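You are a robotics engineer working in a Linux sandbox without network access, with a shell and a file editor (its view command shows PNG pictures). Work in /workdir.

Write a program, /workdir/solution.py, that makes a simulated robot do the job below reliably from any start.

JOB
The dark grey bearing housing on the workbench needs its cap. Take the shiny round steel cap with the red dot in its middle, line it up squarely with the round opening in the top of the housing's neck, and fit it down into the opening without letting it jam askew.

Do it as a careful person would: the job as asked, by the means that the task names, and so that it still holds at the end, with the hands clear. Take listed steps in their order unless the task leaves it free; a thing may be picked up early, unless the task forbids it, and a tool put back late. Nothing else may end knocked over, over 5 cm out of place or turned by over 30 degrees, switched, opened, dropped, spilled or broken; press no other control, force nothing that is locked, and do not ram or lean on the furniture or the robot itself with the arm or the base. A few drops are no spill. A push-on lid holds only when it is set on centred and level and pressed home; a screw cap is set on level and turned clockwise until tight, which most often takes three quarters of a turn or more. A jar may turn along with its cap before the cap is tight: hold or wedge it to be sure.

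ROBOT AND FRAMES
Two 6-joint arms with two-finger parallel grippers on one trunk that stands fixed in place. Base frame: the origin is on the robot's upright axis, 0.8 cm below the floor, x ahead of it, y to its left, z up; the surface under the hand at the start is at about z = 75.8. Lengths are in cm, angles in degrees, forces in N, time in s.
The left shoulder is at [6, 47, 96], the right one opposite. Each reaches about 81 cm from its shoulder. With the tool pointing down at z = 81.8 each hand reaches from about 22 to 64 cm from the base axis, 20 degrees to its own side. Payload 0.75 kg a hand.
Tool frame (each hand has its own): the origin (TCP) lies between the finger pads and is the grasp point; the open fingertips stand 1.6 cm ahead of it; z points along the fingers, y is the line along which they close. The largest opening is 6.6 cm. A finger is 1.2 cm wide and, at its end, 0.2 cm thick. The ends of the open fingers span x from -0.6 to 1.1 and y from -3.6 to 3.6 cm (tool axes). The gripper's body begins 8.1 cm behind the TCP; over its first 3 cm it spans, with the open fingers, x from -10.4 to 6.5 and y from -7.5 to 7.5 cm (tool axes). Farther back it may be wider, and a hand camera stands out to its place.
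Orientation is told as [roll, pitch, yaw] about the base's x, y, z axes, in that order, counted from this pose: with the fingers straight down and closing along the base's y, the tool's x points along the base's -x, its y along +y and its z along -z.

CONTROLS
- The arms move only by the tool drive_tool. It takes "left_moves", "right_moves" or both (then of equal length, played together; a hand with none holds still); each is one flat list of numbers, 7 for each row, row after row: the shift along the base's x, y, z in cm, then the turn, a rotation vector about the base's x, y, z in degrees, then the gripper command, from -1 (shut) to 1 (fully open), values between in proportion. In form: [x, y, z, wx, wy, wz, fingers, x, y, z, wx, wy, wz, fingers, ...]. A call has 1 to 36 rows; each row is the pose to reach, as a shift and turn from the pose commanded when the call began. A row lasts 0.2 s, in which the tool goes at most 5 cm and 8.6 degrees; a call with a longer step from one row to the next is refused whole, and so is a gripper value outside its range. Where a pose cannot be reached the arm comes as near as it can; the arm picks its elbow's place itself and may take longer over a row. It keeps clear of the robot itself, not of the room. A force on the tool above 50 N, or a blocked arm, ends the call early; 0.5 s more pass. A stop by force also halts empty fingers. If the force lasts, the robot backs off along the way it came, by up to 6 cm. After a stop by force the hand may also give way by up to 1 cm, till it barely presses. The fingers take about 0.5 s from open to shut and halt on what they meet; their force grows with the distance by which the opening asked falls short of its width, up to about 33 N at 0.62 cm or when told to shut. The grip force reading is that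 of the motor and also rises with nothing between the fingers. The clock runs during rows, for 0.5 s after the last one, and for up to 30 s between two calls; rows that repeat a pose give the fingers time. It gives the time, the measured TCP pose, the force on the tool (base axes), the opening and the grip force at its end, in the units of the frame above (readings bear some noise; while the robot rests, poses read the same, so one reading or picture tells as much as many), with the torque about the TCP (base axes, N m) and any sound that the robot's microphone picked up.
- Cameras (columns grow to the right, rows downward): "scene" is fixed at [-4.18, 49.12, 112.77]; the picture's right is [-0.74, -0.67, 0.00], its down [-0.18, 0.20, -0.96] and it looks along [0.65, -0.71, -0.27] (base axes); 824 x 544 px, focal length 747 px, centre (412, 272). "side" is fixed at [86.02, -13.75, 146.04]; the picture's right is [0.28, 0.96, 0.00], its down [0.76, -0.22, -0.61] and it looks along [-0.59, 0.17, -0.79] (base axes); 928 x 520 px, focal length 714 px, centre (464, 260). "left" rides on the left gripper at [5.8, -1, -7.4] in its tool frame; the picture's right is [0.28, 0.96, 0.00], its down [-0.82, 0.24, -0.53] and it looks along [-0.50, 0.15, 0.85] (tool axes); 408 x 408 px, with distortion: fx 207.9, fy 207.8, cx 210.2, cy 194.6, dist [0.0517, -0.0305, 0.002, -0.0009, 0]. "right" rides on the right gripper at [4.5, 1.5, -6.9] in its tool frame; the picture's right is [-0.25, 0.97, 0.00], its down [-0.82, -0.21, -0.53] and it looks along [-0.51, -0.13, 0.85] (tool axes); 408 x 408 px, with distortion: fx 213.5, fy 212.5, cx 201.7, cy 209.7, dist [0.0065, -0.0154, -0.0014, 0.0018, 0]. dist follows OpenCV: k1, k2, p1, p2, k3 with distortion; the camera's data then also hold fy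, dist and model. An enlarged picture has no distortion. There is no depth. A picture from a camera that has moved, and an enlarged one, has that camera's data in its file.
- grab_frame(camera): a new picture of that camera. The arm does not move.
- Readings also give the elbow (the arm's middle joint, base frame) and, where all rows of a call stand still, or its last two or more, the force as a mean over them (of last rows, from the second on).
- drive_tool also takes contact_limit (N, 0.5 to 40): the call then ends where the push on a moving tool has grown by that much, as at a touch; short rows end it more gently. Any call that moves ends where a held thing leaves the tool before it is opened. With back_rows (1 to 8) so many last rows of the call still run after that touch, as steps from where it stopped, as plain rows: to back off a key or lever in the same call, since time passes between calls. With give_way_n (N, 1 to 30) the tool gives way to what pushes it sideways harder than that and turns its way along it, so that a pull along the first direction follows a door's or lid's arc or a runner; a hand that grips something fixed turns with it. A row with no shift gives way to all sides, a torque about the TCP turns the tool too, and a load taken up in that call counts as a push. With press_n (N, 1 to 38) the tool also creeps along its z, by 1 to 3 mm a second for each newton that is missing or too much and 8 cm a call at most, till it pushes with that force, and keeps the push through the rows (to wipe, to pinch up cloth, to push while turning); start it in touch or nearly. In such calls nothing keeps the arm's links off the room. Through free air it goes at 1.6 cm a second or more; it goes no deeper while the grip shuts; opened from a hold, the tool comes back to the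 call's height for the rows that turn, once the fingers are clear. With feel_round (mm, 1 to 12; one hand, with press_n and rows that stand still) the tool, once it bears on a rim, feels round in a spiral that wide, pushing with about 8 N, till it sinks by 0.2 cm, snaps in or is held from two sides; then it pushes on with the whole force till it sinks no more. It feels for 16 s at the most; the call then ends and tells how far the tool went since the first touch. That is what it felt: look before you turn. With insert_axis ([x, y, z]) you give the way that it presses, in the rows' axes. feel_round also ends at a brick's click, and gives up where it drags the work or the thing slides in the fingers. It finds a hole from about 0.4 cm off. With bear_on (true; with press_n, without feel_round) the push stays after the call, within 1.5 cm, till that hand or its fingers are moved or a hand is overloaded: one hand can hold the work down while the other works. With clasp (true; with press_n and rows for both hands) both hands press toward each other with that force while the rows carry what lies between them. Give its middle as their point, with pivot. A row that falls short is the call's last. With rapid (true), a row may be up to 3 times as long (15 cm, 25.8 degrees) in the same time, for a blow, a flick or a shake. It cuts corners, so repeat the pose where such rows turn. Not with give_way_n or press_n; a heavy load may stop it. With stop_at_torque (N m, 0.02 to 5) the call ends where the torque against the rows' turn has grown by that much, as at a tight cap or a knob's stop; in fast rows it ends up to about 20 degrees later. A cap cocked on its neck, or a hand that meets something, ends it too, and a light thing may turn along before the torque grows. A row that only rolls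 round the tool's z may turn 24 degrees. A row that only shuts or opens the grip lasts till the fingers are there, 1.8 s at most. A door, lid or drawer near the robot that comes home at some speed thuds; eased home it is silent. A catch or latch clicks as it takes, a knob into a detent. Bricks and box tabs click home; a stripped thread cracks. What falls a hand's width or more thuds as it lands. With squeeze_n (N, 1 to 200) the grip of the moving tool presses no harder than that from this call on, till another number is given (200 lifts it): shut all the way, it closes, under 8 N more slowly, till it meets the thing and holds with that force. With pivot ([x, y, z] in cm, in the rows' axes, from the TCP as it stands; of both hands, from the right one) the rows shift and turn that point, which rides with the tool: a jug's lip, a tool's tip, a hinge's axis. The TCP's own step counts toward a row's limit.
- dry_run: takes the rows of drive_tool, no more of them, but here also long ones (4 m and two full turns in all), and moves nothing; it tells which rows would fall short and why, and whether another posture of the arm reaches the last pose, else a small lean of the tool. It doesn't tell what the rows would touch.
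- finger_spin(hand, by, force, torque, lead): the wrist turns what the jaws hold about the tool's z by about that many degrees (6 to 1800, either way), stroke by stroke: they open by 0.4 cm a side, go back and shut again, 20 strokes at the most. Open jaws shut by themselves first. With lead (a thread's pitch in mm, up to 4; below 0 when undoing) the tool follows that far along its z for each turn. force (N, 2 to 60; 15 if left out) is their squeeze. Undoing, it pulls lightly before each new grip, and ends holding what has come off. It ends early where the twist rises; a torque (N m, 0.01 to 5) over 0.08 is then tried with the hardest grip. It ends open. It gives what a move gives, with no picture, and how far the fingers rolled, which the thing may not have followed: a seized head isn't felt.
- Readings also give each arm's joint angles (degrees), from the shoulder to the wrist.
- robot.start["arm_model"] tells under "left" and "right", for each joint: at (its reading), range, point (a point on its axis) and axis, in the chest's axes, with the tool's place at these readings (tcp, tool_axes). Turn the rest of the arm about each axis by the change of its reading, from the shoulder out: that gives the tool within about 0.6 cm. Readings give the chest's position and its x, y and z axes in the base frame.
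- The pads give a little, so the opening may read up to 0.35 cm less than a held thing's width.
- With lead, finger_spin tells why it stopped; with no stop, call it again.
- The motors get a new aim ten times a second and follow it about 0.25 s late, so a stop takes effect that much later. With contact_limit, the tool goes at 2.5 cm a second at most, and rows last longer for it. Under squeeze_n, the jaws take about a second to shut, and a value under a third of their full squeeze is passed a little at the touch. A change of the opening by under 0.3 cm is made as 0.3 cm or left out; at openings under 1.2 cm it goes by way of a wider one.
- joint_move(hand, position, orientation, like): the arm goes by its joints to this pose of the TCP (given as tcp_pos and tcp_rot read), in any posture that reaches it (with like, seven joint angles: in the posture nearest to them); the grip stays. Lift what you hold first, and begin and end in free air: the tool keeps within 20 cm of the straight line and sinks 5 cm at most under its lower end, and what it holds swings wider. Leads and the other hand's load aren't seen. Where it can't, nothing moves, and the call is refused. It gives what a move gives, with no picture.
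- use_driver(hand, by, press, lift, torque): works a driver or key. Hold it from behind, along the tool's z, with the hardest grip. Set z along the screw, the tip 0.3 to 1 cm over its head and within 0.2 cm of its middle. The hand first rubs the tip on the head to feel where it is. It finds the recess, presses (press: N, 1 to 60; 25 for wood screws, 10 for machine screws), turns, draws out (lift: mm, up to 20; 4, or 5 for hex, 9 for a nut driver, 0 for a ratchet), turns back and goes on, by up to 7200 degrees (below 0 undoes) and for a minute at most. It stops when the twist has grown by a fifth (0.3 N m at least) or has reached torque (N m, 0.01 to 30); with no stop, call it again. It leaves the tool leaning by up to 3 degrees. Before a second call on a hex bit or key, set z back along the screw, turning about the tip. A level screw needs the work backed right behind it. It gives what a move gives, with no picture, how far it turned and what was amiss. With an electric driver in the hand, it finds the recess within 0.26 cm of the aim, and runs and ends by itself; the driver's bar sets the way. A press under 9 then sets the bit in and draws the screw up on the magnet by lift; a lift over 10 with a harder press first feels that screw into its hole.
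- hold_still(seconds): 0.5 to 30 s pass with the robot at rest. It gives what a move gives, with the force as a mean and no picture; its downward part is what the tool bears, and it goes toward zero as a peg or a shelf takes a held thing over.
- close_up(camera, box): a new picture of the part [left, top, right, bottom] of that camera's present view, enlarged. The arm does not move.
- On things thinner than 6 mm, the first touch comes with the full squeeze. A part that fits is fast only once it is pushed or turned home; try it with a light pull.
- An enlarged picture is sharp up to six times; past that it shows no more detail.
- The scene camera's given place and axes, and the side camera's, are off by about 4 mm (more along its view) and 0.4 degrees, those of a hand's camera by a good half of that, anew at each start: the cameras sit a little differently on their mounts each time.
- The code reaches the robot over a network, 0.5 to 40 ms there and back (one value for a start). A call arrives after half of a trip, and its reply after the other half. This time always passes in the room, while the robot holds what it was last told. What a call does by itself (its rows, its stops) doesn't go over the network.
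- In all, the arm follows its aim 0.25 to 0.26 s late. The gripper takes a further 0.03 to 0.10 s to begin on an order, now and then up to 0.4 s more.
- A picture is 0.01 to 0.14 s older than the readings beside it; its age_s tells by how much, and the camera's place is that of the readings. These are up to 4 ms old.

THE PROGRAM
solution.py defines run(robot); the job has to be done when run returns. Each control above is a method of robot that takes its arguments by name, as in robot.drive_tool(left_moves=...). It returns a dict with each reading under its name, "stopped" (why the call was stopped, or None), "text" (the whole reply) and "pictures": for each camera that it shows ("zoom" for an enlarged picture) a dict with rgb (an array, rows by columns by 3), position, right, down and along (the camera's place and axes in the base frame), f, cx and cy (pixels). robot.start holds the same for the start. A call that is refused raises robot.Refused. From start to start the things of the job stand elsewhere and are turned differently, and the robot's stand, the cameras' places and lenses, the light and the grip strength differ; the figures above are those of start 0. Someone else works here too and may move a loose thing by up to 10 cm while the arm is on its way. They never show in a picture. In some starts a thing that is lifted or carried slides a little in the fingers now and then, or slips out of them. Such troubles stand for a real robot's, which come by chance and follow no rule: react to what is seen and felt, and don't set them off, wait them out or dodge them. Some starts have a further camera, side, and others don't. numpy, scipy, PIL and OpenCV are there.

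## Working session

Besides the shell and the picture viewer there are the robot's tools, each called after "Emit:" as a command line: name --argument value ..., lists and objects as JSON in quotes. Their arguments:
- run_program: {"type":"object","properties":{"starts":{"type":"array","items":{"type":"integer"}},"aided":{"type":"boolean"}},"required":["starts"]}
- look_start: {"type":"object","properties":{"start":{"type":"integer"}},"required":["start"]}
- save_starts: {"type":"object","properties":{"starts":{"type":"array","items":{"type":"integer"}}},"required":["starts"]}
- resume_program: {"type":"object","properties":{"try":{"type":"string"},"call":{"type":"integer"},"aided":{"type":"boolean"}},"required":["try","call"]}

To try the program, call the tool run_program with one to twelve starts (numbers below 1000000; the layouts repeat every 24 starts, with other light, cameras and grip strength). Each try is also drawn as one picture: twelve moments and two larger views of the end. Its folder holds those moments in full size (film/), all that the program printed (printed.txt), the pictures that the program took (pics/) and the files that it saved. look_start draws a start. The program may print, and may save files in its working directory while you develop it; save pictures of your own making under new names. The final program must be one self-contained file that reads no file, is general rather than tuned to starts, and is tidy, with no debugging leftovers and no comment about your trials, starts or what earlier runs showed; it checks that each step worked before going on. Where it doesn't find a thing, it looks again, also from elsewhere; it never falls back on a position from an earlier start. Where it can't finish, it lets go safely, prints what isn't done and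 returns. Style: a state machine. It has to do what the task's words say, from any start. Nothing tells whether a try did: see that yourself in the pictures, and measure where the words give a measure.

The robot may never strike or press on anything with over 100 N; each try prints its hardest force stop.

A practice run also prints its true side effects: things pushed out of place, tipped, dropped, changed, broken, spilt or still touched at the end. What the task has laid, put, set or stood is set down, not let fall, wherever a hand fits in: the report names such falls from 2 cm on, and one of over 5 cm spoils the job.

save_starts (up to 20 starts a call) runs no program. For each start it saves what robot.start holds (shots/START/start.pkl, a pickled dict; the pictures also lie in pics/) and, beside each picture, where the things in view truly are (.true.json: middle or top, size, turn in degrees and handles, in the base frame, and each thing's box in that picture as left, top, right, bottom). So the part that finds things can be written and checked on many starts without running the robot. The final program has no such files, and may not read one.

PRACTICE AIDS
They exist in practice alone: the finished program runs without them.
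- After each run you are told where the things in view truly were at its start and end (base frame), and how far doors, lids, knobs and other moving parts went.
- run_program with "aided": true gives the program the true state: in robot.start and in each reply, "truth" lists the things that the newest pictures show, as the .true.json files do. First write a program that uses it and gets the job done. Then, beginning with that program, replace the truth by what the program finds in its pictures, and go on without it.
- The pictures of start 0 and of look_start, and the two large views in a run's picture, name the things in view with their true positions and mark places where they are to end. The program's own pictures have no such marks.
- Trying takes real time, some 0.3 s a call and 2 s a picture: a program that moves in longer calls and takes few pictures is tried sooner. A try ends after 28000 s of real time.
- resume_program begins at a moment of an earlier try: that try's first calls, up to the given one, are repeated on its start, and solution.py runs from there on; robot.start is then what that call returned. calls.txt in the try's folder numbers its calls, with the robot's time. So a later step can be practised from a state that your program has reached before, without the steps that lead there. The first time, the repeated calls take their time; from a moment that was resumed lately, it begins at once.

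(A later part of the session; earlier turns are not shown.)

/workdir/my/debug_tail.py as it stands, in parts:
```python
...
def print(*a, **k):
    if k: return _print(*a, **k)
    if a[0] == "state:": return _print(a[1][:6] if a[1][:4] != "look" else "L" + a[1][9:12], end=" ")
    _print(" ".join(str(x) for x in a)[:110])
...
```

```bash
cd /workdir; sed -n 170,186p runs/018_start118/log.txt; python3 my/m.py 118 61 62; cat my/m.py; ls runs/018_start118/pics | sed -n 100,140p | tr '\n' ' '
```

```text
120.8 INS off 0.08 gap -0.15 tilt 0.68 depth 0.64 False 
122.2   sink [44.27  4.7  82.3 ] -0.09 
122.2 held P([44.29  4.69 82.83] [-0.003  0.002  1.   ] s0.79) P([-0.13  0.02 -0.5 ] [-0.188 -0.005 -0.982] s0.79) 3.83 #59
122.2 bore P([44.3   4.7  82.06] [0.001 0.001 1.   ] s0.73) #60
122.2 INS off 0.01 gap -0.42 tilt 0.21 depth 0.62 False 
122.2 STATE release 
126.6 move left [44.16  4.71 85.56] [-0.07  0.04 -0.24] [0.66 0.3  0.13] -2.28 
126.6 STATE inspect 
133.6 move left [42.99  3.35 85.34] [ 0.09 -0.05  0.15] [1.01 0.24 0.31] -2.19 
133.6 measure left housing P([44.29  5.14 82.3 ] [ 0.019 -0.084  0.996] s0.53) #61
133.6 BORE P([44.51  5.29 82.04] [ 0.122 -0.092  0.988] s0.37) #62
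133.6 STATE search_bench 
133.6 measure side cap P([27.52  9.17 82.86] [-0.114 -0.035  0.993] s0.13) #63
133.6 measure side cap P([47.05  0.92 86.25] [-0.051  0.07   0.996] s0.21) #64
133.6 measure side cap P([79.04 30.2  80.06] [0.095 0.09  0.991] s0.10) #65
133.6 measure scene cap P([45.83  4.34 82.65] [-0.131  0.086  0.988] s0.33) #66
133.6 measure scene cap P([12.5  15.88 78.08] [-0.055  0.06   0.997] s0.21) #67
import sys,glob; sys.path.insert(0,'/workdir/my')
from lib import *
d=sorted(glob.glob('/workdir/runs/*_start'+sys.argv[1]))[-1]+'/' if '_' not in sys.argv[1] else '/workdir/runs/'+sys.argv[1]+'/'
n=[int(x) for x in sys.argv[2:]]
montage([d+'d%03d.jpg'%i for i in n],'/workdir/my/a.jpg',min(3,len(n)) if len(n)!=4 else 2,(440,440))
154_zoom.png 161_zoom.json 161_zoom.png 162_zoom.json 162_zoom.png 163_side.json 163_side.png 164_zoom.json 164_zoom.png 165_zoom.json 165_zoom.png 166_zoom.json 166_zoom.png 167_scene.json 167_scene.png 168_zoom.json 168_zoom.png 169_zoom.json 169_zoom.png 170_zoom.json 170_zoom.png 171_left.json 171_left.png 172_zoom.json 172_zoom.png 173_zoom.json 173_zoom.png 174_zoom.json 174_zoom.png 175_right.json 175_right.png 176_zoom.json 176_zoom.png 177_zoom.json 177_zoom.png 178_zoom.json 178_zoom.png 181_side.json 181_side.png 182_zoom.json 182_zoom.png 
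```

```bash
cd /workdir; cat src/a_head.py src/b_view.py src/c_part.py
```

```text
"""Fit the steel cap into the bore of the bearing housing.

Both parts are bodies of revolution, so their poses are found by fitting their
circular edges in the pictures. Near the work, the hand's camera sees the
fingertips, the cap and the bore at once, and the arm is steered by what lies
between them, not by its own readings. Lengths are in cm.
"""
import itertools
from dataclasses import dataclass
from functools import cached_property

import cv2
import numpy as np
from scipy import ndimage
from scipy.spatial.transform import Rotation

UP = np.array([0.0, 0.0, 1.0])
TOOL_DOWN = np.diag([-1.0, 1.0, -1.0])
BENCH_ABOUT = 75.8          # rough bench height, to begin a search with


# ---------------------------------------------------------------- geometry

def unit(v):
    return v / (np.linalg.norm(v, axis=-1, keepdims=True) + 1e-12)


def turn(rotvec):
    return Rotation.from_rotvec(rotvec).as_matrix()


def rotvec_of(matrix):
    return Rotation.from_matrix(matrix).as_rotvec()


def swing(a, b):
    """The shortest rotation vector that takes direction a to direction b."""
    cross = np.cross(a, b)
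    return unit(cross) * np.arctan2(np.linalg.norm(cross), a @ b)


def degrees_between(a, b):
    return float(np.degrees(np.linalg.norm(swing(a, b))))


def across(axis):
    """Two unit vectors square to the axis and to each other."""
    first = unit(np.cross(axis, [0.0, 1.0, 0.0] if abs(axis[1]) < 0.9 else UP))
    return first, np.cross(axis, first)


def spokes_round(axis, count):
    """Unit vectors evenly spread round the axis."""
    first, second = across(axis)
    angle = (np.arange(count)[:, None] + 0.5) * 2 * np.pi / count
    return np.cos(angle) * first + np.sin(angle) * second


def flat_distance(a, b):
    return np.linalg.norm((np.asarray(a) - np.asarray(b))[..., :2], axis=-1)


@dataclass
class Pose:
    """A round part: the middle of its top, its axis, and how well it was seen."""
    top: np.ndarray
    axis: np.ndarray
    support: float = 0.0

    def moved(self, rotation, origin_from, origin_to):
        return Pose(origin_to + rotation @ (self.top - origin_from), rotation @ self.axis, self.support)

    def polar(self, points):
        """Distance from the axis and height above the top."""
        offset = points - self.top
        height = offset @ self.axis
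        return np.sqrt(np.maximum((offset ** 2).sum(-1) - height ** 2, 0.0)), height


# ---------------------------------------------------------------- pictures

class View:
    """A picture with its camera."""

    def __init__(self, picture):
        self.rgb = np.asarray(picture["rgb"], np.float32)[..., :3]
        self.size = np.array(self.rgb.shape[1::-1])
        self.eye = np.array(picture["position"], float)
        self.axes = Rotation.from_matrix([picture["right"], picture["down"], picture["along"]]).as_matrix()
        self.focal = np.array([picture["f"], picture.get("fy", picture["f"])], float)
        self.middle = np.array([picture["cx"], picture["cy"]], float) - 0.5
        self.dist = np.array(picture.get("dist", np.zeros(5)), float)
        self._smooth = {}

    def depth(self, points):
        return (points - self.eye) @ self.axes[2]

    def pixels_per_cm(self, point):
        return self.focal[0] / max(self.depth(point), 1.0)

    def project(self, points):
        local = (points - self.eye) @ self.axes.T
        xy = local[..., :2] / np.maximum(local[..., 2:], 0.05)
        if self.dist.any():
            k1, k2, p1, p2, k3 = self.dist
            x, y = np.moveaxis(np.clip(xy, -3.0, 3.0), -1, 0)
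            r2 = np.minimum(x * x + y * y, 2.5)
            gain = 1 + r2 * (k1 + r2 * (k2 + r2 * k3))
            xy = np.stack([x * gain + 2 * p1 * x * y + p2 * (r2 + 2 * x * x),
                           y * gain + 2 * p2 * x * y + p1 * (r2 + 2 * y * y)], -1)
        return xy * self.focal + self.middle

    def shows(self, pixels, margin=2.0):
        return ((pixels >= margin) & (pixels <= self.size - 1 - margin)).all(-1)

    def behind(self, bodies):
        """A function that tells which points are covered by these convex bodies (arrays of corners)."""
        mask = np.zeros(self.rgb.shape[:2], np.uint8)
        for corners in bodies:
            cv2.fillConvexPoly(mask, cv2.convexHull(np.round(self.project(corners)).astype(np.int32)), 1)

        def hidden(points):
            u, v = np.moveaxis(np.clip(np.round(self.project(points)), 0, self.size - 1).astype(int), -1, 0)
            return mask[v, u] > 0
        return hidden

    def smooth(self, sigma):
        """The blurred picture on a scale that evens out contrast between dark and bright."""
        sigma = round(2 * sigma) / 2
        if sigma not in self._smooth:
            self._smooth[sigma] = cv2.GaussianBlur(np.log(self.rgb + 60.0), (0, 0), sigma)
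        return self._smooth[sigma]

    @cached_property
    def warmth(self):
        """Red over green: near zero on steel and grey paint, high on wood and on the dot."""
        rgb = cv2.GaussianBlur(self.rgb, (0, 0), 0.7)
        return (rgb[..., 0] - rgb[..., 1]) / (rgb[..., 0] + rgb[..., 1] + 30.0)


def sample(image, pixels):
    """Bilinear values of the image at an array of pixels of shape (rows, columns, 2)."""
    return cv2.remap(image, pixels.astype(np.float32), None, cv2.INTER_LINEAR, borderMode=cv2.BORDER_REPLICATE)


def outline_in(view, points, tangents):
    """Pixels of edge points, and the edges' normals in the picture."""
    pixels = view.project(points)
    along = unit(view.project(points + 0.01 * tangents) - pixels)
    return pixels, np.stack([along[..., 1], -along[..., 0]], -1)


def nearest_edges(view, pixels, normals, reach):
    """For each pixel, the signed distance along its normal to the likeliest edge, and a weight."""
    sigma = max(1.0, reach / 5)
    steps = np.linspace(-reach - 1, reach + 1, 2 * int(min(2 * reach, 14)) + 5)
    step = steps[1] - steps[0]
    line = pixels[:, None] + steps[None, :, None] * normals[:, None]
    side = 1.5 * sigma * np.stack([-normals[:, 1], normals[:, 0]], -1)[:, None]
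    lanes = [sample(view.smooth(sigma), line + k * side) for k in (-1, 0, 1)]
    slope = np.gradient(sum(lanes) / 3, step, axis=1) * sigma
    strength = np.linalg.norm(slope, axis=-1)
    skew = np.linalg.norm(lanes[2] - lanes[0], axis=-1)[:, 1:-1] / 3
    before, peak, after = strength[:, :-2], strength[:, 1:-1], strength[:, 2:]
    is_edge = (peak >= before) & (peak > after) & (peak > 0.012) & (peak > 2 * skew)
    offset = steps[1:-1] + 0.5 * step * (before - after) / np.minimum(before - 2 * peak + after, -1e-9) * is_edge
    weight = is_edge * peak / (peak + 0.03)
    best = np.argmax(weight * np.exp(-(offset / reach) ** 2), axis=1)
    rows = np.arange(len(pixels))
    return offset[rows, best], weight[rows, best]


def robust_step(design, offset, weight, scale, prior, prior_offset):
    """Least squares for design @ x = offset without the outliers, held by prior * (x - prior_offset) = 0."""
    x = np.zeros(design.shape[1])
    for spread in (2 * scale, scale, scale):
        w = weight / (1 + ((offset - design @ x) / spread) ** 2) ** 2 / scale ** 2
        x = np.linalg.solve(design.T @ (design * w[:, None]) + np.diag(prior ** 2),
                            design.T @ (w * offset) + prior ** 2 * prior_offset)
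    return x


def edge_gradients(view, points, pixels, normals):
    """How far each edge moves along its normal, in pixels, per cm that its point moves."""
    return np.stack([((view.project(points + 0.01 * e) - pixels) * normals).sum(-1) for e in np.eye(3)], -1) / 0.01


# ---------------------------------------------------------------- round parts

def nothing_hidden(points):
    return np.zeros(points.shape[:-1], bool)


class Sheet:
    """A square grid in a plane, onto which pictures are straightened."""

    def __init__(self, middle, axis, half, cell):
        steps = cell * np.arange(-round(half / cell), round(half / cell) + 1)
        first, second = across(axis)
        self.points = middle + steps[None, :, None] * first + steps[:, None, None] * second
        self.middle, self.axis, self.cell = middle, axis, cell

    def _spokes(self, radius):
        steps = self.cell * np.arange(-int(radius / self.cell) - 2, int(radius / self.cell) + 3)
        return steps[None, :] + 1j * steps[:, None]

    def ring_mean(self, values, inner, outer):
        radius = np.abs(self._spokes(outer))
        ring = ((radius >= inner) & (radius <= outer)).astype(np.float32)
        return cv2.filter2D(values, -1, ring / ring.sum())

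    def roundness(self, view, radii, height, hidden):
        """For each cell, how well the picture's edges follow circles round it (1 at best)."""
        points = self.points + height * self.axis
        pixels = view.project(points)
        image = sample(view.smooth(max(0.5, 0.5 * self.cell * view.pixels_per_cm(self.middle))), pixels)
        slope = (cv2.Sobel(image, -1, 1, 0) + 1j * cv2.Sobel(image, -1, 0, 1)) / 8
        grain = (slope ** 2).sum(-1) / ((np.abs(slope) ** 2).sum(-1) + 0.04 ** 2)
        grain = grain * (view.shows(pixels) & ~hidden(points))
        spokes = self._spokes(max(radii))
        ring = sum(np.exp(-((np.abs(spokes) - r) / self.cell) ** 2) / r for r in radii)
        pattern = np.exp(2j * np.angle(spokes)) * ring / ring.sum()
        return sum(cv2.filter2D(np.float32(part(grain)), -1, np.float32(part(pattern))) for part in (np.real, np.imag))

    def peaks(self, score, count):
        is_peak = score == ndimage.maximum_filter(score, int(2.0 / self.cell) | 1)
        order = np.argsort(-score[is_peak])[:count]
        return list(zip(score[is_peak][order], self.points[is_peak][order]))


class RoundPart:
    """A body of revolution. Heights count from its top."""

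    CHAMFER = 0.1
    FACETS = 0.994      # mean radius of its many-sided outline over the radius of the corners
    circles = ()        # sharp edges: radius, height
    beads = ()          # outlines of a raised round bead: radius, height, signed half thickness
    rings = ()          # solid rings: inner radius, outer radius, foot, top
    marks = ()          # what a coarse search goes by: height, radii

    def likeness(self, view, sheet, hidden):
        """For each cell of the sheet, how much the picture looks as if the part's top were there."""
        return np.mean([sheet.roundness(view, radii, height, hidden) for height, radii in self.marks], axis=0)

    def blocks(self, pose, points, eye, grow=-0.02):
        """Which points the part hides from the eye."""
        way = np.concatenate([np.arange(0.06, 1.0, 0.1), np.arange(1.0, 12.0, 0.3)])
        radius, height = pose.polar(points[..., None, :] + way[:, None] * unit(eye - points)[..., None, :])
        radius = radius / self.FACETS
        blocked = nothing_hidden(points)
        for inner, outer, foot, top in self.rings:
            wall = np.minimum(radius - inner, outer - radius) + grow
            face = np.minimum(height - foot, top - height) + grow
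            blocked |= ((wall > 0) & (face > 0) & (wall + face > self.CHAMFER)).any(-1)
        return blocked

    def edges(self, pose, eye):
        """Points on the edges that the eye can see, and their tangents."""
        spoke = spokes_round(pose.axis, 71)
        tangent = np.cross(pose.axis, spoke)
        points = [pose.top + self.FACETS * r * spoke + h * pose.axis for r, h in self.circles]
        for r, h, half in self.beads:
            core = pose.top + self.FACETS * r * spoke + h * pose.axis
            outline = core + half * unit(np.cross(tangent, eye - core))
            points.append(outline - np.minimum(pose.polar(outline)[1], 0.0)[:, None] * pose.axis)
        tangents = np.tile(tangent, (len(points), 1))
        points = np.concatenate(points)
        seen = ~self.blocks(pose, points, eye)
        return points[seen], tangents[seen]

    def _measure(self, view, pose, reach, hidden):
        points, tangents = self.edges(pose, view.eye)
        pixels, normals = outline_in(view, points, tangents)
        keep = view.shows(pixels) & ~hidden(points)
        if keep.sum() < 90:
            return None
        points, pixels, normals = points[keep], pixels[keep], normals[keep]
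        return (points, pixels, normals) + nearest_edges(view, pixels, normals, reach)

    def fit(self, view, guess, hidden, first_reach):
        """Pull the edges onto the picture's, searching less far (cm) in each round."""
        pose = Pose(guess.top, guess.axis)
        for reach_cm in np.geomspace(first_reach, 0.045, 7):
            reach = max(2.0, reach_cm * view.pixels_per_cm(pose.top))
            found = self._measure(view, pose, reach, hidden)
            if found is None:
                return pose
            points, pixels, normals, offset, weight = found
            by_shift = edge_gradients(view, points, pixels, normals)
            hinges = np.array(across(pose.axis))
            design = np.hstack([by_shift, np.cross(points - pose.top, by_shift) @ hinges.T])
            step = robust_step(design, offset, weight, reach / 2.5, np.array([0.5, 0.5, 0.5, 15, 15]), np.zeros(5))
            pose = Pose(pose.top + step[:3], turn(step[3:] @ hinges) @ pose.axis)
        slack = max(0.5, 0.022 * view.pixels_per_cm(pose.top))
        found = self._measure(view, pose, max(2.0, 2 * slack), hidden)
        if found is not None:
            offset, weight = found[3:]
            pose.support = float(np.mean(np.minimum(2 * weight, 1) * np.exp(-0.5 * (offset / slack) ** 2)))
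        return pose

    def locate(self, view, guess, hidden, doubt):
        """The best fit within about doubt (cm) of the guess."""
        sight = guess.top - view.eye
        fits = [self.fit(view, guess, hidden, reach) for reach in (0.1, 0.3)]
        for nearer in min(0.12, doubt / np.linalg.norm(sight)) * np.linspace(-1, 1, 7):
            sheet = Sheet(guess.top - nearer * sight, guess.axis, self.radius + doubt, self.radius / 25)
            top = sheet.peaks(self.likeness(view, sheet, hidden), 1)[0][1]
            fits.append(self.fit(view, Pose(top, guess.axis), hidden, 0.08 * self.radius))
        best = max(fits, key=lambda pose: pose.support)
        sight = best.top - view.eye
        for shift in (0.1 / self.radius * sight, 0.12 * view.axes[1]):
            fits += [self.fit(view, Pose(best.top + s * shift, best.axis), hidden, 0.12) for s in (-1, 1)]
        return max(fits, key=lambda pose: pose.support)


class Housing(RoundPart):
    name = "housing"
    radius = 5.0
    height = 7.2
    least_support = 0.36
    BORE_DEPTH = 5.6
    circles = ((2.1, -0.1), (2.2, 0.0), (2.6, 0.0), (2.7, -0.1), (2.7, -1.1), (2.1, -1.3), (4.2, -1.2),
               (4.3, -1.3), (4.3, -1.9), (4.9, -2.0), (5.0, -2.1), (6.8, -5.7))
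    rings = ((2.1, 2.7, -1.2, 0.0), (2.1, 4.3, -2.0, -1.2), (2.1, 5.0, -5.65, -2.0), (-1.0, 6.8, -7.2, -5.65))
    marks = ((0.0, (2.1,)), (0.0, (2.7,)), (-1.2, (4.25,)), (-2.0, (5.0,)), (-5.6, (6.8,)))

    def clearance(self, pose, points):
        """How far the points keep off the housing, its lugs included."""
        radius, height = pose.polar(points)
        steps = ((2.7, 0.0), (6.0, -1.1), (8.4, -5.5))
        return min(np.maximum(radius - r, height - h).min() for r, h in steps)


class Cap(RoundPart):
    name = "cap"
    radius = 2.0
    height = 1.2
    least_support = 0.5
    circles = ((0.4, 0.05), (1.9, 0.0), (2.0, -0.1), (2.0, -1.1))
    beads = ((1.63, 0.04, -0.085), (1.63, 0.04, 0.085))
    rings = ((-1.0, 2.0, -1.2, 0.0),)
    marks = ((0.0, (1.9,)),)

    def likeness(self, view, sheet, hidden):
        warmth = sample(view.warmth, view.project(sheet.points))
        steel = sheet.ring_mean(warmth, 0.8, 1.4)
        uneven = np.sqrt(np.maximum(sheet.ring_mean(warmth ** 2, 0.8, 1.4) - steel ** 2, 0.0))
        dot = sheet.ring_mean(warmth, 0.0, 0.36) - steel - 2 * uneven
        return super().likeness(view, sheet, hidden) + 0.5 * dot / (np.abs(dot) + 0.1)

    def fit(self, view, guess, hidden, first_reach):
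        """A fit counts for less if there is no red in its middle."""
        pose = super().fit(view, guess, hidden, first_reach)
        rings = pose.top + np.array([0.2, 1.0])[:, None, None] * spokes_round(pose.axis, 16)
        dot, steel = np.median(sample(view.warmth, view.project(rings)), axis=1)
        pose.support *= np.interp(dot - steel, [0.01, 0.05], [0.65, 1.0])
        return pose


HOUSING, CAP = Housing(), Cap()
```

View /workdir/my/a.jpg

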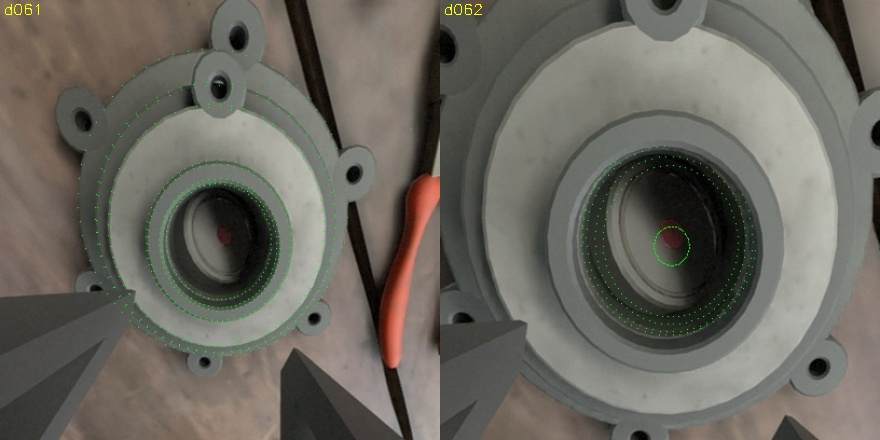

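```bash
cd /workdir; cat src/d_fingers.py src/e_arm.py
```

```text
# ---------------------------------------------------------------- fingers

TIP = np.array([0.3, 0.0, 1.6])     # between the fingertips, in the tool frame
TIP_HALF_WIDTH = 0.45
WIDEST = 6.6

# One finger, from the middle of its tip's inner edge; y points outward.
FINGER_EDGES = np.array([[[-1.877, 0.392, -4.04], [-0.448, -0.019, -0.027]],
                         [[-0.448, -0.019, -0.027], [0.449, -0.005, 0.023]],
                         [[0.512, 0.071, 0.147], [1.153, 1.530, -3.04]],
                         [[-0.096, 0.178, -1.657], [-0.929, 0.420, -4.04]]])
FINGER_HULL = np.array([[-0.5, -0.06, 0.05], [0.5, -0.06, 0.08], [0.56, 0.15, 0.2],
                        [-2.5, 0.5, -5.6], [1.6, 0.5, -5.6], [1.7, 2.7, -5.4], [-2.5, 2.7, -5.6]])


class Fingers:
    """Where the fingers truly are, as seen from the hand's camera, in the tool frame as read."""

    def __init__(self):
        self.tip = TIP.copy()
        self.support = 0.0

    @staticmethod
    def _both(shape, width):
        return [(shape + [0.0, width / 2, 0.0]) * [1, side, 1] for side in (-1, 1)]

    def calibrate(self, view, position, rotation, width):
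        """Fit the fingers' outlines in a picture of the hand's camera; keep the best fit so far."""
        ends = np.concatenate(self._both(FINGER_EDGES, width))
        share = np.linspace(0.08, 0.92, 18)[None, :, None]
        shape = (ends[:, :1] * (1 - share) + ends[:, 1:] * share).reshape(-1, 3) @ rotation.T + position
        tangents = np.repeat(unit(ends[:, 1] - ends[:, 0]), share.size, 0) @ rotation.T
        scale = view.pixels_per_cm(position + rotation @ TIP)
        for start in itertools.product((-0.5, 0.0, 0.5), (-0.5, 0.0, 0.5), (-0.8, 0.0, 0.8)):
            tip = TIP + start @ view.axes @ rotation
            for reach in np.maximum(2.0, scale * np.array([0.5, 0.5, 0.3, 0.3, 0.2, 0.12, 0.08, 0.05])):
                points = shape + rotation @ tip
                pixels, normals = outline_in(view, points, tangents)
                offset, weight = nearest_edges(view, pixels, normals, reach)
                weight = weight * view.shows(pixels)
                design = edge_gradients(view, points, pixels, normals) @ rotation
                tip = tip + robust_step(design, offset, weight, reach / 2.5, np.full(3, 3.0), TIP - tip)
            found = np.minimum(2 * weight, 1) * np.exp(-0.5 * (offset / 0.6) ** 2)
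            support = min(half.mean() for half in np.split(found, 2))
            if support > self.support and np.linalg.norm(tip - TIP) < 2.0:
                self.tip, self.support = tip, support

    def bodies(self, position, rotation, width):
        """The corners of both fingers in the base frame."""
        return [(hull + self.tip) @ rotation.T + position for hull in self._both(FINGER_HULL, width)]


# ---------------------------------------------------------------- cameras and arms

class Blocked(Exception):
    """A move was ended early."""


class Camera:
    """A camera that stands still."""

    doubt = 1.5     # how far from its expected place a part may appear, in cm

    def __init__(self, robot, name):
        self.robot, self.name = robot, name
        self.whole = View(robot.start["pictures"][name])

    def _placed(self, view):
        return view

    def lens(self):
        """The camera's present geometry (with an old picture)."""
        return self.whole

    def in_front(self):
        """Convex bodies known to hide things from this camera."""
        return []

    def picture(self):
        return self._placed(View(self.robot.grab_frame(camera=self.name)["pictures"][self.name]))

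    def close_up(self, point, radius):
        """An enlarged view of the ball round the point, or None if that is out of sight."""
        lens = self.lens()
        middle = lens.project(point)
        if lens.depth(point) < 2.0 or not lens.shows(middle):
            return None
        rim = lens.project(point + radius * spokes_round(unit(point - lens.eye), 12))
        low = np.clip(np.minimum(rim.min(0), middle - 24), 0, lens.size)
        high = np.clip(np.maximum(rim.max(0), middle + 24), 0, lens.size)
        reply = self.robot.close_up(camera=self.name, box=[int(v) for v in (*low, *high)])
        return self._placed(View(reply["pictures"]["zoom"]))

    def measure(self, part, guess, doubt=None):
        """The part's pose if it is seen near the guess, else None."""
        doubt = doubt or self.doubt
        view = self.close_up(guess.top, part.radius + doubt + 0.5)
        if view is None:
            return None
        pose = part.locate(view, guess, view.behind(self.in_front()), doubt)
        trace("measure", self.name, part.name, pose, view=view, items=[(part, pose)])
        return pose if pose.support >= part.least_support else None


class HandCamera(Camera):
    """The camera on a gripper. Each of its pictures also tells where the arm now is."""

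    doubt = 2.5

    def __init__(self, arm):
        super().__init__(arm.robot, arm.side)
        self.arm = arm
        self.mount_place = (self.whole.eye - arm.position) @ arm.rotation
        self.mount_axes = self.whole.axes @ arm.rotation

    def _mounted(self, view):
        view.eye = self.arm.position + self.arm.rotation @ self.mount_place
        view.axes = self.mount_axes @ self.arm.rotation.T
        return view

    def _placed(self, view):
        self.arm.rotation_read = view.axes.T @ self.mount_axes
        self.arm.position = view.eye - self.arm.rotation_read @ self.mount_place
        return self._mounted(view)

    def lens(self):
        return self._mounted(self.whole)

    def in_front(self):
        return self.arm.fingers.bodies(self.arm.position, self.arm.rotation, self.arm.width)


class Chain:
    """The kinematics of an arm's six moving joints."""

    MOVING = [0, 1, 3, 4, 5, 6]

    def __init__(self, start, side):
        model = start["arm_model"][side]
        chest, axes = np.array(start["chest position"]), np.array(start["chest axes"])
        self.rest = np.radians(model["at"])[self.MOVING]
        self.pivots = np.array(model["point"])[self.MOVING] @ axes + chest
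        self.axes = unit(np.array(model["axis"])[self.MOVING] @ axes)
        self.position = np.array(model["tcp"]) @ axes + chest
        self.rotation = Rotation.from_matrix((np.array(model["tool_axes"]) @ axes).T).as_matrix()
        self.shoulder, elbow, wrist = self.pivots[[1, 2, 4]]
        self.stretch = np.linalg.norm(elbow - self.shoulder) + np.linalg.norm(wrist - elbow)
        self.hand_length = np.linalg.norm(self.position - wrist)

    def forward(self, joints):
        """The tool's position, rotation and Jacobian."""
        rotation, shift, axes, pivots = np.eye(3), np.zeros(3), [], []
        for pivot, axis, step in zip(self.pivots, self.axes, turn(self.axes * (joints - self.rest)[:, None])):
            axes.append(rotation @ axis)
            pivots.append(rotation @ pivot + shift)
            rotation, shift = rotation @ step, shift + rotation @ (pivot - step @ pivot)
        position = rotation @ self.position + shift
        return position, rotation @ self.rotation, np.hstack([np.cross(axes, position - np.array(pivots)), axes]).T

    def spare_reach(self, position, rotation):
        return self.stretch - np.linalg.norm(position - self.hand_length * rotation[:, 2] - self.shoulder)

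    def inverse(self, position, rotation, joints):
        """Joint angles for the pose, drawn toward the shoulder if it is out of reach."""
        inward = unit((self.shoulder - position) * [1, 1, 0])
        position = position + 1.2 * max(0.0, 0.6 - self.spare_reach(position, rotation)) * inward
        for _ in range(40):
            at, turned, jacobian = self.forward(joints)
            step = np.linalg.lstsq(jacobian, np.append(position - at, rotvec_of(rotation @ turned.T)), rcond=None)[0]
            largest = np.abs(step).max()
            if largest < 1e-6:
                break
            joints = joints + step * min(1.0, 0.15 / largest)
        return joints


class Arm:
    """One arm. Its joints stick, so each is led across its dead band whenever it reverses."""

    DEAD_BAND = np.radians([0.24, 2.2, 0.5, 0.4, 0.45, 0.4])
    JERK = np.radians([0.08, 0.16, 0.16, 0.16, 0.2, 0.12])      # how unevenly a joint follows a small step
    SHOULDER = 1
    MOST_ROWS = 36
    MOST_LAG = 0.9      # how much farther than in free air the aim may lie below the hand

    def __init__(self, robot, side):
        self.robot, self.side = robot, side
        self.chain = Chain(robot.start, side)
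        self.skew = np.eye(3)               # the tool's true rotation against the one that is read
        self.aim = self.chain.rest.copy()   # commanded joint angles
        self.wind = self.DEAD_BAND / 2      # where each aim lies within its dead band
        self.grip = 1.0
        self._take(robot.start)
        self.free_lag = self._lag()
        self.camera = HandCamera(self)
        self.fingers = Fingers()
        self.see_fingers(self.camera.whole)

    def _take(self, readings):
        self.position, angles, self.width, joints = (
            np.array(readings[f"{self.side}_{name}"], float) for name in ("tcp_pos", "tcp_rot", "grip_width", "joint angles"))
        self.rotation_read = Rotation.from_euler("xyz", angles, degrees=True).as_matrix() @ TOOL_DOWN
        self.joints_read = np.radians(joints)[Chain.MOVING]

    @property
    def rotation(self):
        return self.rotation_read @ self.skew

    @property
    def tip(self):
        return self.position + self.rotation @ self.fingers.tip

    def see_fingers(self, view):
        self.fingers.calibrate(view, self.position, self.rotation, self.width)

    def level_by(self, pose):
        """Correct the tool's read tilt by a part known to stand upright; returns its corrected pose."""
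        correction = turn(swing(pose.axis, UP))
        self.skew = self.rotation_read.T @ correction @ self.rotation
        return pose.moved(correction, self.position, self.position)

    def facing(self, point, lean, twist=0.0):
        """Tool rotation over a point: fingers down, leaning away from the shoulder, turned by twist."""
        outward = point - self.chain.shoulder
        heading = np.degrees(np.arctan2(outward[1], outward[0])) + twist
        return Rotation.from_euler("yz", [-lean, heading], degrees=True).as_matrix() @ TOOL_DOWN

    def spare_reach(self, tip, rotation):
        return self.chain.spare_reach(tip - rotation @ self.fingers.tip, rotation @ self.skew.T)

    def _joints_for(self, tip, rotation, seed):
        return self.chain.inverse(tip - rotation @ self.fingers.tip, rotation @ self.skew.T, seed)

    def _joints(self):
        return self._joints_for(self.tip, self.rotation, self.joints_read)

    def _jacobian(self):
        """How the fingertips shift and the tool turns with each joint."""
        jacobian = self.chain.forward(self._joints())[2]
        jacobian[:3] += np.cross(jacobian[3:].T, self.tip - self.position).T
        return jacobian

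    def _lag(self):
        return self.position[2] - self.chain.forward(self.aim - self.wind)[0][2]

    def bears(self):
        """Whether the hand rests on something."""
        return self._lag() - self.free_lag > self.MOST_LAG

    def _send(self, plan):
        """Command one pair of aim and wind in each row."""
        for first in range(0, len(plan), self.MOST_ROWS):
            origin, turned, _ = self.chain.forward(self.aim)
            part, rows = plan[first:first + self.MOST_ROWS], []
            for aim, _ in part:
                position, rotation, _ = self.chain.forward(aim)
                rows += [*(position - origin), *np.degrees(rotvec_of(rotation @ turned.T)), self.grip]
            reply = self.robot.drive_tool(**{f"{self.side}_moves": [float(v) for v in rows]})
            self._take(reply)
            self.aim, self.wind = part[-1]
            if reply["stopped"]:
                self.aim, self.wind = self._joints(), self.DEAD_BAND / 2
                raise Blocked(reply["stopped"])

    def _play(self, steps):
        """Turn the joints by these steps, one in each row."""
        aim, wind, plan = self.aim, self.wind, []
        for step in steps:
            wound = np.where(np.abs(step) < 1e-4, wind, (step > 0) * self.DEAD_BAND)
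            aim, wind = aim + step + wound - wind, wound
            plan.append((aim, wind))
        self._send(plan)

    def move(self, tip, rotation, pace=2.0):
        """Take the fingertips straight through free air to a pose, at a mean of pace cm a row."""
        start, turned = self.tip, self.rotation
        spin = rotvec_of(rotation @ turned.T)
        count = 2 + int(max(np.linalg.norm(tip - start) / pace, np.degrees(np.linalg.norm(spin)) / 3.0))
        path = [self._joints()]
        for share in (1 - np.cos(np.linspace(0, np.pi, count + 1)[1:])) / 2:
            path.append(self._joints_for(start + share * (tip - start), turn(share * spin) @ turned, path[-1]))
        self._play([*np.diff(path, axis=0), np.zeros(6)])
        self.free_lag = self._lag()
        trace("move", self.side, tip, self.tip - tip, np.degrees(rotvec_of(self.rotation @ rotation.T)), self.free_lag)

    def rise_to(self, height):
        if self.tip[2] < height - 0.5:
            self.move(np.append(self.tip[:2], height), self.rotation)

    def arc(self):
        """The way that the shoulder alone takes the fingertips, for each cm upward."""
        way = self._jacobian()[:3, self.SHOULDER]
        return way / way[2]

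    def sink(self):
        """Lower the hand a little by the shoulder alone, which disturbs its place least; False if it bears."""
        start = self.tip[2]
        step = -0.15 * np.eye(6)[self.SHOULDER] / self._jacobian()[2, self.SHOULDER]
        while self.tip[2] > start - 0.08:
            if self.bears():
                return False
            self._play([step])
            trace("  sink", self.tip, self._lag() - self.free_lag)
        return True

    def settle(self, tip, rotation, sideways, vertical, tilt, tries):
        """Nudge the hand toward the pose; True if it was within these bounds (cm, degrees) to begin with."""
        weights = np.diag(1 / np.array([sideways, sideways, vertical, *np.radians([tilt, tilt, 8.0])]))
        weights[:2, 2] = -self.arc()[:2] / sideways
        for done in range(tries):
            error = weights @ np.append(tip - self.tip, rotvec_of(rotation @ self.rotation.T))
            if max(np.linalg.norm(error[:2]), abs(error[2]), np.linalg.norm(error[3:5])) < 1:
                return done == 0
            if error[2] < 0 and self.bears():
                raise Blocked("the hand rests on something")
            step = self._best_step(weights @ self._jacobian(), error)
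            rows = 1 + int(np.degrees(np.abs(step).max()) / 2.0)
            self._play([step / rows] * rows)
            trace("  nudge", np.degrees(step), self.tip - tip, np.degrees(rotvec_of(self.rotation @ rotation.T)), self._lag() - self.free_lag)
        return False

    def _best_step(self, jacobian, error):
        """The step that should leave the least error, given that each joint it uses adds some of its own."""
        options = []
        for used in itertools.islice(itertools.product((0, 1), repeat=6), 1, None):
            step = np.linalg.lstsq(jacobian * used, error, rcond=None)[0] * used
            crossing = np.abs((step > 0) * self.DEAD_BAND - self.wind)
            scatter = (self.JERK + 0.06 * crossing + 0.1 * np.abs(step)) * used
            options.append((np.sum((jacobian @ step - error) ** 2) + 0.3 * np.sum((jacobian * scatter) ** 2), step))
        return min(options, key=lambda option: option[0])[1]

    def open_to(self, width):
        """Move the fingers, with the joints eased to the middle of their dead bands so that they stay put."""
        eased = (self.aim - self.wind + self.DEAD_BAND / 2, self.DEAD_BAND / 2)
        self._send([eased])
        self.grip = 2 * width / WIDEST - 1
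        self._send([eased] * 4)
```

```bash
cd /workdir; cat runs/018_start118/printed.txt | tail -20; sed -n 150,176p runs/018_start118/log.txt; sed -n 145,165p runs/018_start118/calls.txt | cut -c1-260; ls runs/018_start118/film
```

```text
survey plan choose approa grasp set_do plan approa grasp carry line_u insert releas inspec search NOT DONE: the cap was not found.
112.4   nudge [ 0.   -0.   -0.2  -0.16  0.    0.36] [-0.12  0.08 -0.4 ] [-0.4  -0.26 -1.57] -0.25 
113.2   nudge [ 0.   -0.37 -0.   -0.13  0.    1.26] [ 0.08  0.13 -0.18] [-0.42 -0.68 -0.11] -0.40 
114.0   nudge [ 0.   -0.16  0.    0.45  0.   -1.16] [-0.05 -0.09 -0.02] [-0.89 -0.31 -1.02] -0.39 
114.7   nudge [ 0.    0.   -0.   -0.28  0.   -1.18] [ 0.   -0.04  0.05] [-0.65 -0.73 -2.33] -0.32 
114.7 held P([44.35  4.59 83.53] [-0.006  0.009  1.   ] s0.84) P([-0.12  0.02 -0.53] [-0.192 -0.005 -0.981] s0.84) 3.83 #51
114.7 bore P([44.32  4.67 82.03] [ 0.003 -0.002  1.   ] s0.68) #52
114.7 INS off 0.10 gap 0.30 tilt 0.82 depth 0.64 False 
116.2   sink [44.36  4.63 83.01] -0.14 
116.9   sink [44.36  4.61 82.9 ] -0.10 
116.9 held P([44.39  4.62 83.47] [-0.008  0.008  1.   ] s0.84) P([-0.12  0.02 -0.52] [-0.192 -0.004 -0.981] s0.84) 3.83 #53
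116.9 bore P([44.32  4.7  82.05] [ 0.003 -0.001  1.   ] s0.68) #54
116.9 INS off 0.12 gap 0.22 tilt 0.82 depth 0.63 False 
118.5   sink [44.29  4.76 82.67] -0.18 
118.5 held P([44.34  4.75 83.19] [-0.004 -0.002  1.   ] s0.83) P([-0.12  0.02 -0.53] [-0.191 -0.006 -0.982] s0.83) 3.83 #55
118.5 bore P([44.33  4.68 82.04] [ 0.005 -0.002  1.   ] s0.70) #56
118.5 INS off 0.07 gap -0.05 tilt 0.50 depth 0.64 False 
120.0   sink [44.36  4.69 82.65] -0.05 
120.8   sink [44.31  4.65 82.49] -0.05 
120.8 held P([44.34  4.65 83.04] [-0.005  0.004  1.   ] s0.82) P([-0.13  0.02 -0.53] [-0.19  -0.006 -0.982] s0.82) 3.83 #57
120.8 bore P([44.28  4.69 81.99] [ 0.005 -0.002  1.   ] s0.68) #58
120.8 INS off 0.08 gap -0.15 tilt 0.68 depth 0.64 False 
122.2   sink [44.27  4.7  82.3 ] -0.09 
122.2 held P([44.29  4.69 82.83] [-0.003  0.002  1.   ] s0.79) P([-0.13  0.02 -0.5 ] [-0.188 -0.005 -0.982] s0.79) 3.83 #59
122.2 bore P([44.3   4.7  82.06] [0.001 0.001 1.   ] s0.73) #60
122.2 INS off 0.01 gap -0.42 tilt 0.21 depth 0.62 False 
122.2 STATE release 
126.6 move left [44.16  4.71 85.56] [-0.07  0.04 -0.24] [0.66 0.3  0.13] -2.28 
145 136.1 s grab_frame
146 136.1 s close_up
147 136.6 s close_up
148 137.0 s close_up
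149 137.4 s grab_frame
150 137.5 s close_up
151 137.8 s close_up
152 138.2 s close_up
153 138.5 s grab_frame
154 138.6 s close_up
155 139.0 s close_up
156 139.3 s close_up
157 147.4 s drive_tool
158 147.4 s grab_frame
159 147.5 s close_up
160 147.8 s close_up
161 148.2 s close_up
162 148.6 s grab_frame
163 148.7 s close_up
164 149.1 s close_up
165 149.5 s close_up
00_0s.png
01_19s.png
02_31s.png
03_48s.png
04_67s.png
05_77s.png
06_95s.png
07_105s.png
08_124s.png
09_147s.png
10_157s.png
11_179s.png
```

View /workdir/runs/018_start118/film.png

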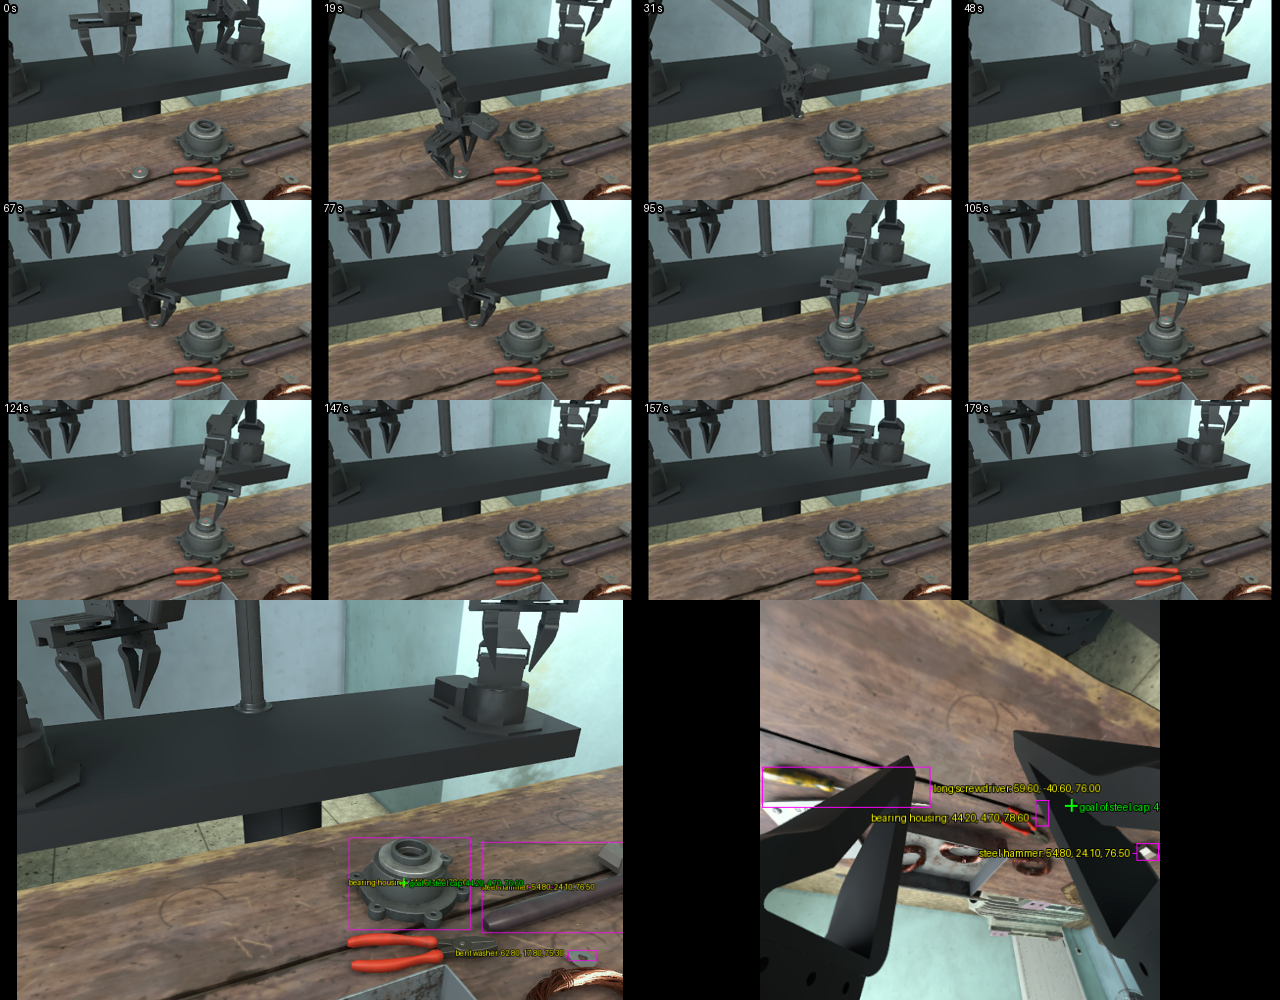

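```bash
cd /workdir; sed -n 134,146p runs/018_start118/calls.txt; cat my/debug_tail.py; cat my/build.py; cat my/x_drop.py; ls my; ls runs/018_start118/pics/*true* 2>/dev/null | head -3
```

```text
134 122.3 s close_up
135 123.8 s drive_tool
136 125.3 s drive_tool
137 126.6 s drive_tool
138 133.6 s drive_tool
139 133.6 s close_up
140 134.2 s close_up
141 134.8 s grab_frame
142 134.9 s close_up
143 135.3 s close_up
144 135.7 s close_up
145 136.1 s grab_frame
146 136.1 s close_up


# ---- development only
import os, pickle, time
np.set_printoptions(precision=2, suppress=True, linewidth=200)
_log = open("log.txt", "w"); _n = [0]; _link = []
_li = Arm._take
def _take(self, readings):
    _li(self, readings); _link[:] = [readings]
Arm._take = _take
_print = print
def print(*a, **k):
    if k: return _print(*a, **k)
    if a[0] == "state:": return _print(a[1][:6] if a[1][:4] != "look" else "L" + a[1][9:12], end=" ")
    _print(" ".join(str(x) for x in a)[:110])
def _fmt(a):
    if isinstance(a, Pose): return "P(%s %s s%.2f)" % (a.top, np.array2string(a.axis, precision=3), a.support)
    if isinstance(a, (float, np.floating)): return "%.2f" % a
    if isinstance(a, (tuple, list)): return "(" + " ".join(_fmt(x) for x in a) + ")"
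    return str(a)
def trace(*a, view=None, items=(), hidden=nothing_hidden, image=None):
    tag = ""
    if view is not None:
        image = (255 * (view.rgb / 255) ** .7).astype(np.uint8)
        for part, pose in items:
            P = part.edges(pose, view.eye)[0]
            px = np.round(view.project(P[~hidden(P)])); px = px[view.shows(px)].astype(int)
            image[px[:, 1], px[:, 0]] = (0, 255, 0)
    if image is not None:
        _n[0] += 1; tag = "#%d" % _n[0]
        cv2.imwrite("d%03d.jpg" % _n[0], np.uint8(image)[..., ::-1])
    r = _link[0]
    print("%.1f" % r["time"], *[_fmt(x) for x in a], tag, file=_log, flush=True)
import glob,sys,re
s=''.join(open(f).read() for f in sorted(glob.glob('/workdir/src/[a-z]_*.py')))
if 'final' in sys.argv: s=re.sub(r'(?m)^ *trace\(.*\n','',s)
else:
    s+=open('/workdir/my/debug_tail.py').read()
    for x in sys.argv[1:]: s+=open('/workdir/my/'+x).read()
compile(s,'solution.py','exec'); open('/workdir/solution.py','w').write(s); print(len(s.splitlines()),'lines')


_line_up = Job.line_up; _done = []
def line_up(self):
    if _done: return _line_up(self)
    _done.append(1)
    rng = np.random.default_rng(int(abs(self.robot.start["left_tcp_pos"][0]) * 1000) + 1)
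    off = OFFS[int(round(abs(self.robot.start["left_tcp_pos"][0]) * 100)) % len(OFFS)]
    a = rng.uniform(-2.6, -0.6)
    tip, rotation = self.pose_in_bore(0.4 if off < 1 else 3.0)
    tip = tip + off * np.array([np.cos(a), np.sin(a), 0])
    self.arm.move(tip, rotation, pace=0.8); self.arm.settle(tip, rotation, 0.07, 0.2, 2, 8)
    print("DROP at", off)
    self.arm.open_to(5.0)
    return self.recover
Job.line_up = line_up
OFFS = [0.25, 0.45, 1.3, 3.0, 5.0, 7.0]
S.py
a.jpg
all_scene.jpg
base.py
build.py
cal1.pkl
cal1.py
cal2.py
debug_tail.py
ed.py
fin1.py
fin2.py
fin3.py
fin4.py
geo.py
held.py
lib.py
m.py
s1.py
st.py
t1.py
t2.py
t3.py
t4.py
x_drift.py
x_drop.py
```

```bash
cd /workdir; cat > solution.py <<'E'
import numpy as np, cv2
def cap(r):
    return [ {k:v for k,v in t.items() if k not in('box',)} for t in r.get("truth",[]) if 'cap' in str(t.get('name'))]
def run(robot):
    r=robot.start
    print(r["left_tcp_pos"], r["left_ft_force"], r["left_grip_width"], cap(r))
    g=2*5/6.6-1
    r=robot.drive_tool(left_moves=[0,0,0,0,0,0,g]*4)
    print(r["left_tcp_pos"], r["left_ft_force"], r["left_grip_width"], cap(r)); print(r["text"][-300:])
    ims=[]
    for i in range(6):
        r=robot.grab_frame(camera="left"); print(r.get("time"), cap(r)); ims.append(r["pictures"]["left"]["rgb"])
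        robot.hold_still(seconds=12)
    cv2.imwrite("seq.jpg", np.vstack([np.hstack(ims[:3]),np.hstack(ims[3:])])[...,::-1])
E
```

```text
(no output)
```

Emit:
resume_program --try "018_start118" --call 135 --aided true

```text
start 118: the program ran to its end; ended at 200 s after 13 calls; force stops 0; side effects: none; picture: runs/019_start118/film.png
truly, at the start (base frame, cm): steel cap middle [49.1, -15.4, 75.6], turned 90.0 degrees; bearing housing bore top [44.2, 4.7, 76.6], turned 89.0 degrees; bearing housing middle [44.2, 4.7, 78.6], turned 89.0 degrees; combination pliers middle [55.0, 0.5, 75.7], turned 74.0 degrees; combination pliers handle middle [56.8, 0.1, 75.7], turned to 0.0 degrees (shut 0.0, open 32.0); steel hammer middle [54.8, 24.1, 76.5], turned 90.0 degrees; bent washer middle [62.8, 17.8, 75.3], turned 140.0 degrees; bent washer's raised half middle [63.8, 16.9, 75.3], turned to 0.0 degrees (shut 0.0, open 30.0); tied copper hank middle [70.4, -10.8, 76.5], turned 101.0 degrees; tied copper hank middle [69.4, 11.9, 76.2], turned 86.0 degrees
truly, at the end (base frame, cm): steel cap middle [44.1, 4.7, 78.2], turned 120.0 degrees; bearing housing middle [44.2, 4.7, 78.6], turned 89.0 degrees; combination pliers middle [55.0, 0.5, 75.7], turned 74.0 degrees; combination pliers handle middle [56.8, 0.1, 75.7], turned to 0.0 degrees (shut 0.0, open 32.0); bent washer middle [62.8, 17.8, 75.3], turned 140.0 degrees; bent washer's raised half middle [63.8, 16.9, 75.3], turned to 0.0 degrees (shut 0.0, open 30.0); tied copper hank middle [69.4, 11.9, 76.2], turned 86.0 degrees; steel hammer middle [54.8, 24.1, 76.5], turned 90.0 degrees; tied copper hank middle [70.4, -10.8, 76.5], turned 101.0 degrees; copper scrap tray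 middle [75.6, -17.1, 77.7], turned 91.0 degrees; long screwdriver middle [59.6, -40.6, 76.0], turned 94.0 degrees
truly, parts that move: combination pliers handle turns from 0 (shut) to 32 (open) degrees: 0 at the start, 0 to 0 on the way, 0 at the end; bent washer's raised half turns from 0 (shut) to 30 (open) degrees: 0 at the start, 0 to 0 on the way, 0 at the end
[44.22, 4.89, 83.81] [4.1, -5.4, 0.6] 3.83 [{'name': 'steel cap', 'centre': [44.1, 4.8, 82.5], 'size': [4.0, 4.0, 1.2], 'yaw': 127.0, 'tilt': 0, 'foot_top_z': [81.8, 83.1]}]
[44.19, 4.86, 83.81] [2.7, -3.3, -0.4] 5.02 [{'name': 'steel cap', 'centre': [44.1, 4.7, 78.2], 'size': [4.0, 4.0, 1.2], 'yaw': 120.0, 'tilt': 40, 'foot_top_z': [76.0, 80.5]}]
rip_width: 5.02
right_gripper_force: 0.1
right_joint angles: [36.0, -9.6, 0.0, 107.3, 0.4, 81.7, -0.5]
right_elbow: [6.69, -46.5, 126.6]
left joints allow a turn about the tool's z of: [170.0, -170.0]
chest position: [-0.0, 0.02, 95.99]
chest axes: [[1.0, 0.0, 0.0], [0.0, 1.0, 0.0], [0.0, 0.0, 1.0]]
None [{'name': 'steel cap', 'centre': [44.1, 4.7, 78.2], 'size': [4.0, 4.0, 1.2], 'yaw': 120.0, 'tilt': 40, 'foot_top_z': [76.0, 80.5]}]
None [{'name': 'steel cap', 'centre': [44.1, 4.7, 78.2], 'size': [4.0, 4.0, 1.2], 'yaw': 120.0, 'tilt': 40, 'foot_top_z': [76.0, 80.5]}]
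None [{'name': 'steel cap', 'centre': [44.1, 4.7, 78.2], 'size': [4.0, 4.0, 1.2], 'yaw': 120.0, 'tilt': 40, 'foot_top_z': [76.0, 80.5]}]
None [{'name': 'steel cap', 'centre': [44.1, 4.7, 78.2], 'size': [4.0, 4.0, 1.2], 'yaw': 120.0, 'tilt': 40, 'foot_top_z': [76.0, 80.5]}]
None [{'name': 'steel cap', 'centre': [44.1, 4.7, 78.2], 'size': [4.0, 4.0, 1.2], 'yaw': 120.0, 'tilt': 40, 'foot_top_z': [76.0, 80.5]}]
None [{'name': 'steel cap', 'centre': [44.1, 4.7, 78.2], 'size': [4.0, 4.0, 1.2], 'yaw': 120.0, 'tilt': 40, 'foot_top_z': [76.0, 80.5]}]
```

```bash
cd /workdir; cat > solution.py <<'E'
import numpy as np, cv2
def cap(r):
    return [ (t['centre'],t['yaw'],t['tilt']) for t in r.get("truth",[]) if 'cap' in str(t.get('name'))]
def run(robot):
    r=robot.start; t0=r["time"]
    g=2*5/6.6-1
    r=robot.drive_tool(left_moves=[0,0,0,0,0,0,g], right_moves=[0,0,0.5,0,0,0,1])
    print(r["time"]-t0, r["left_grip_width"], r["left_gripper_force"], cap(r), list(r["pictures"]))
    ims=[]
    for i in range(6):
        r=robot.grab_frame(camera="left"); print(r["pictures"]["left"].get("age_s"), cap(r)); ims.append(r["pictures"]["left"]["rgb"])
    cv2.imwrite("seq.jpg", np.vstack([np.hstack(ims[:3]),np.hstack(ims[3:])])[...,::-1])
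E
```

```text
(no output)
```

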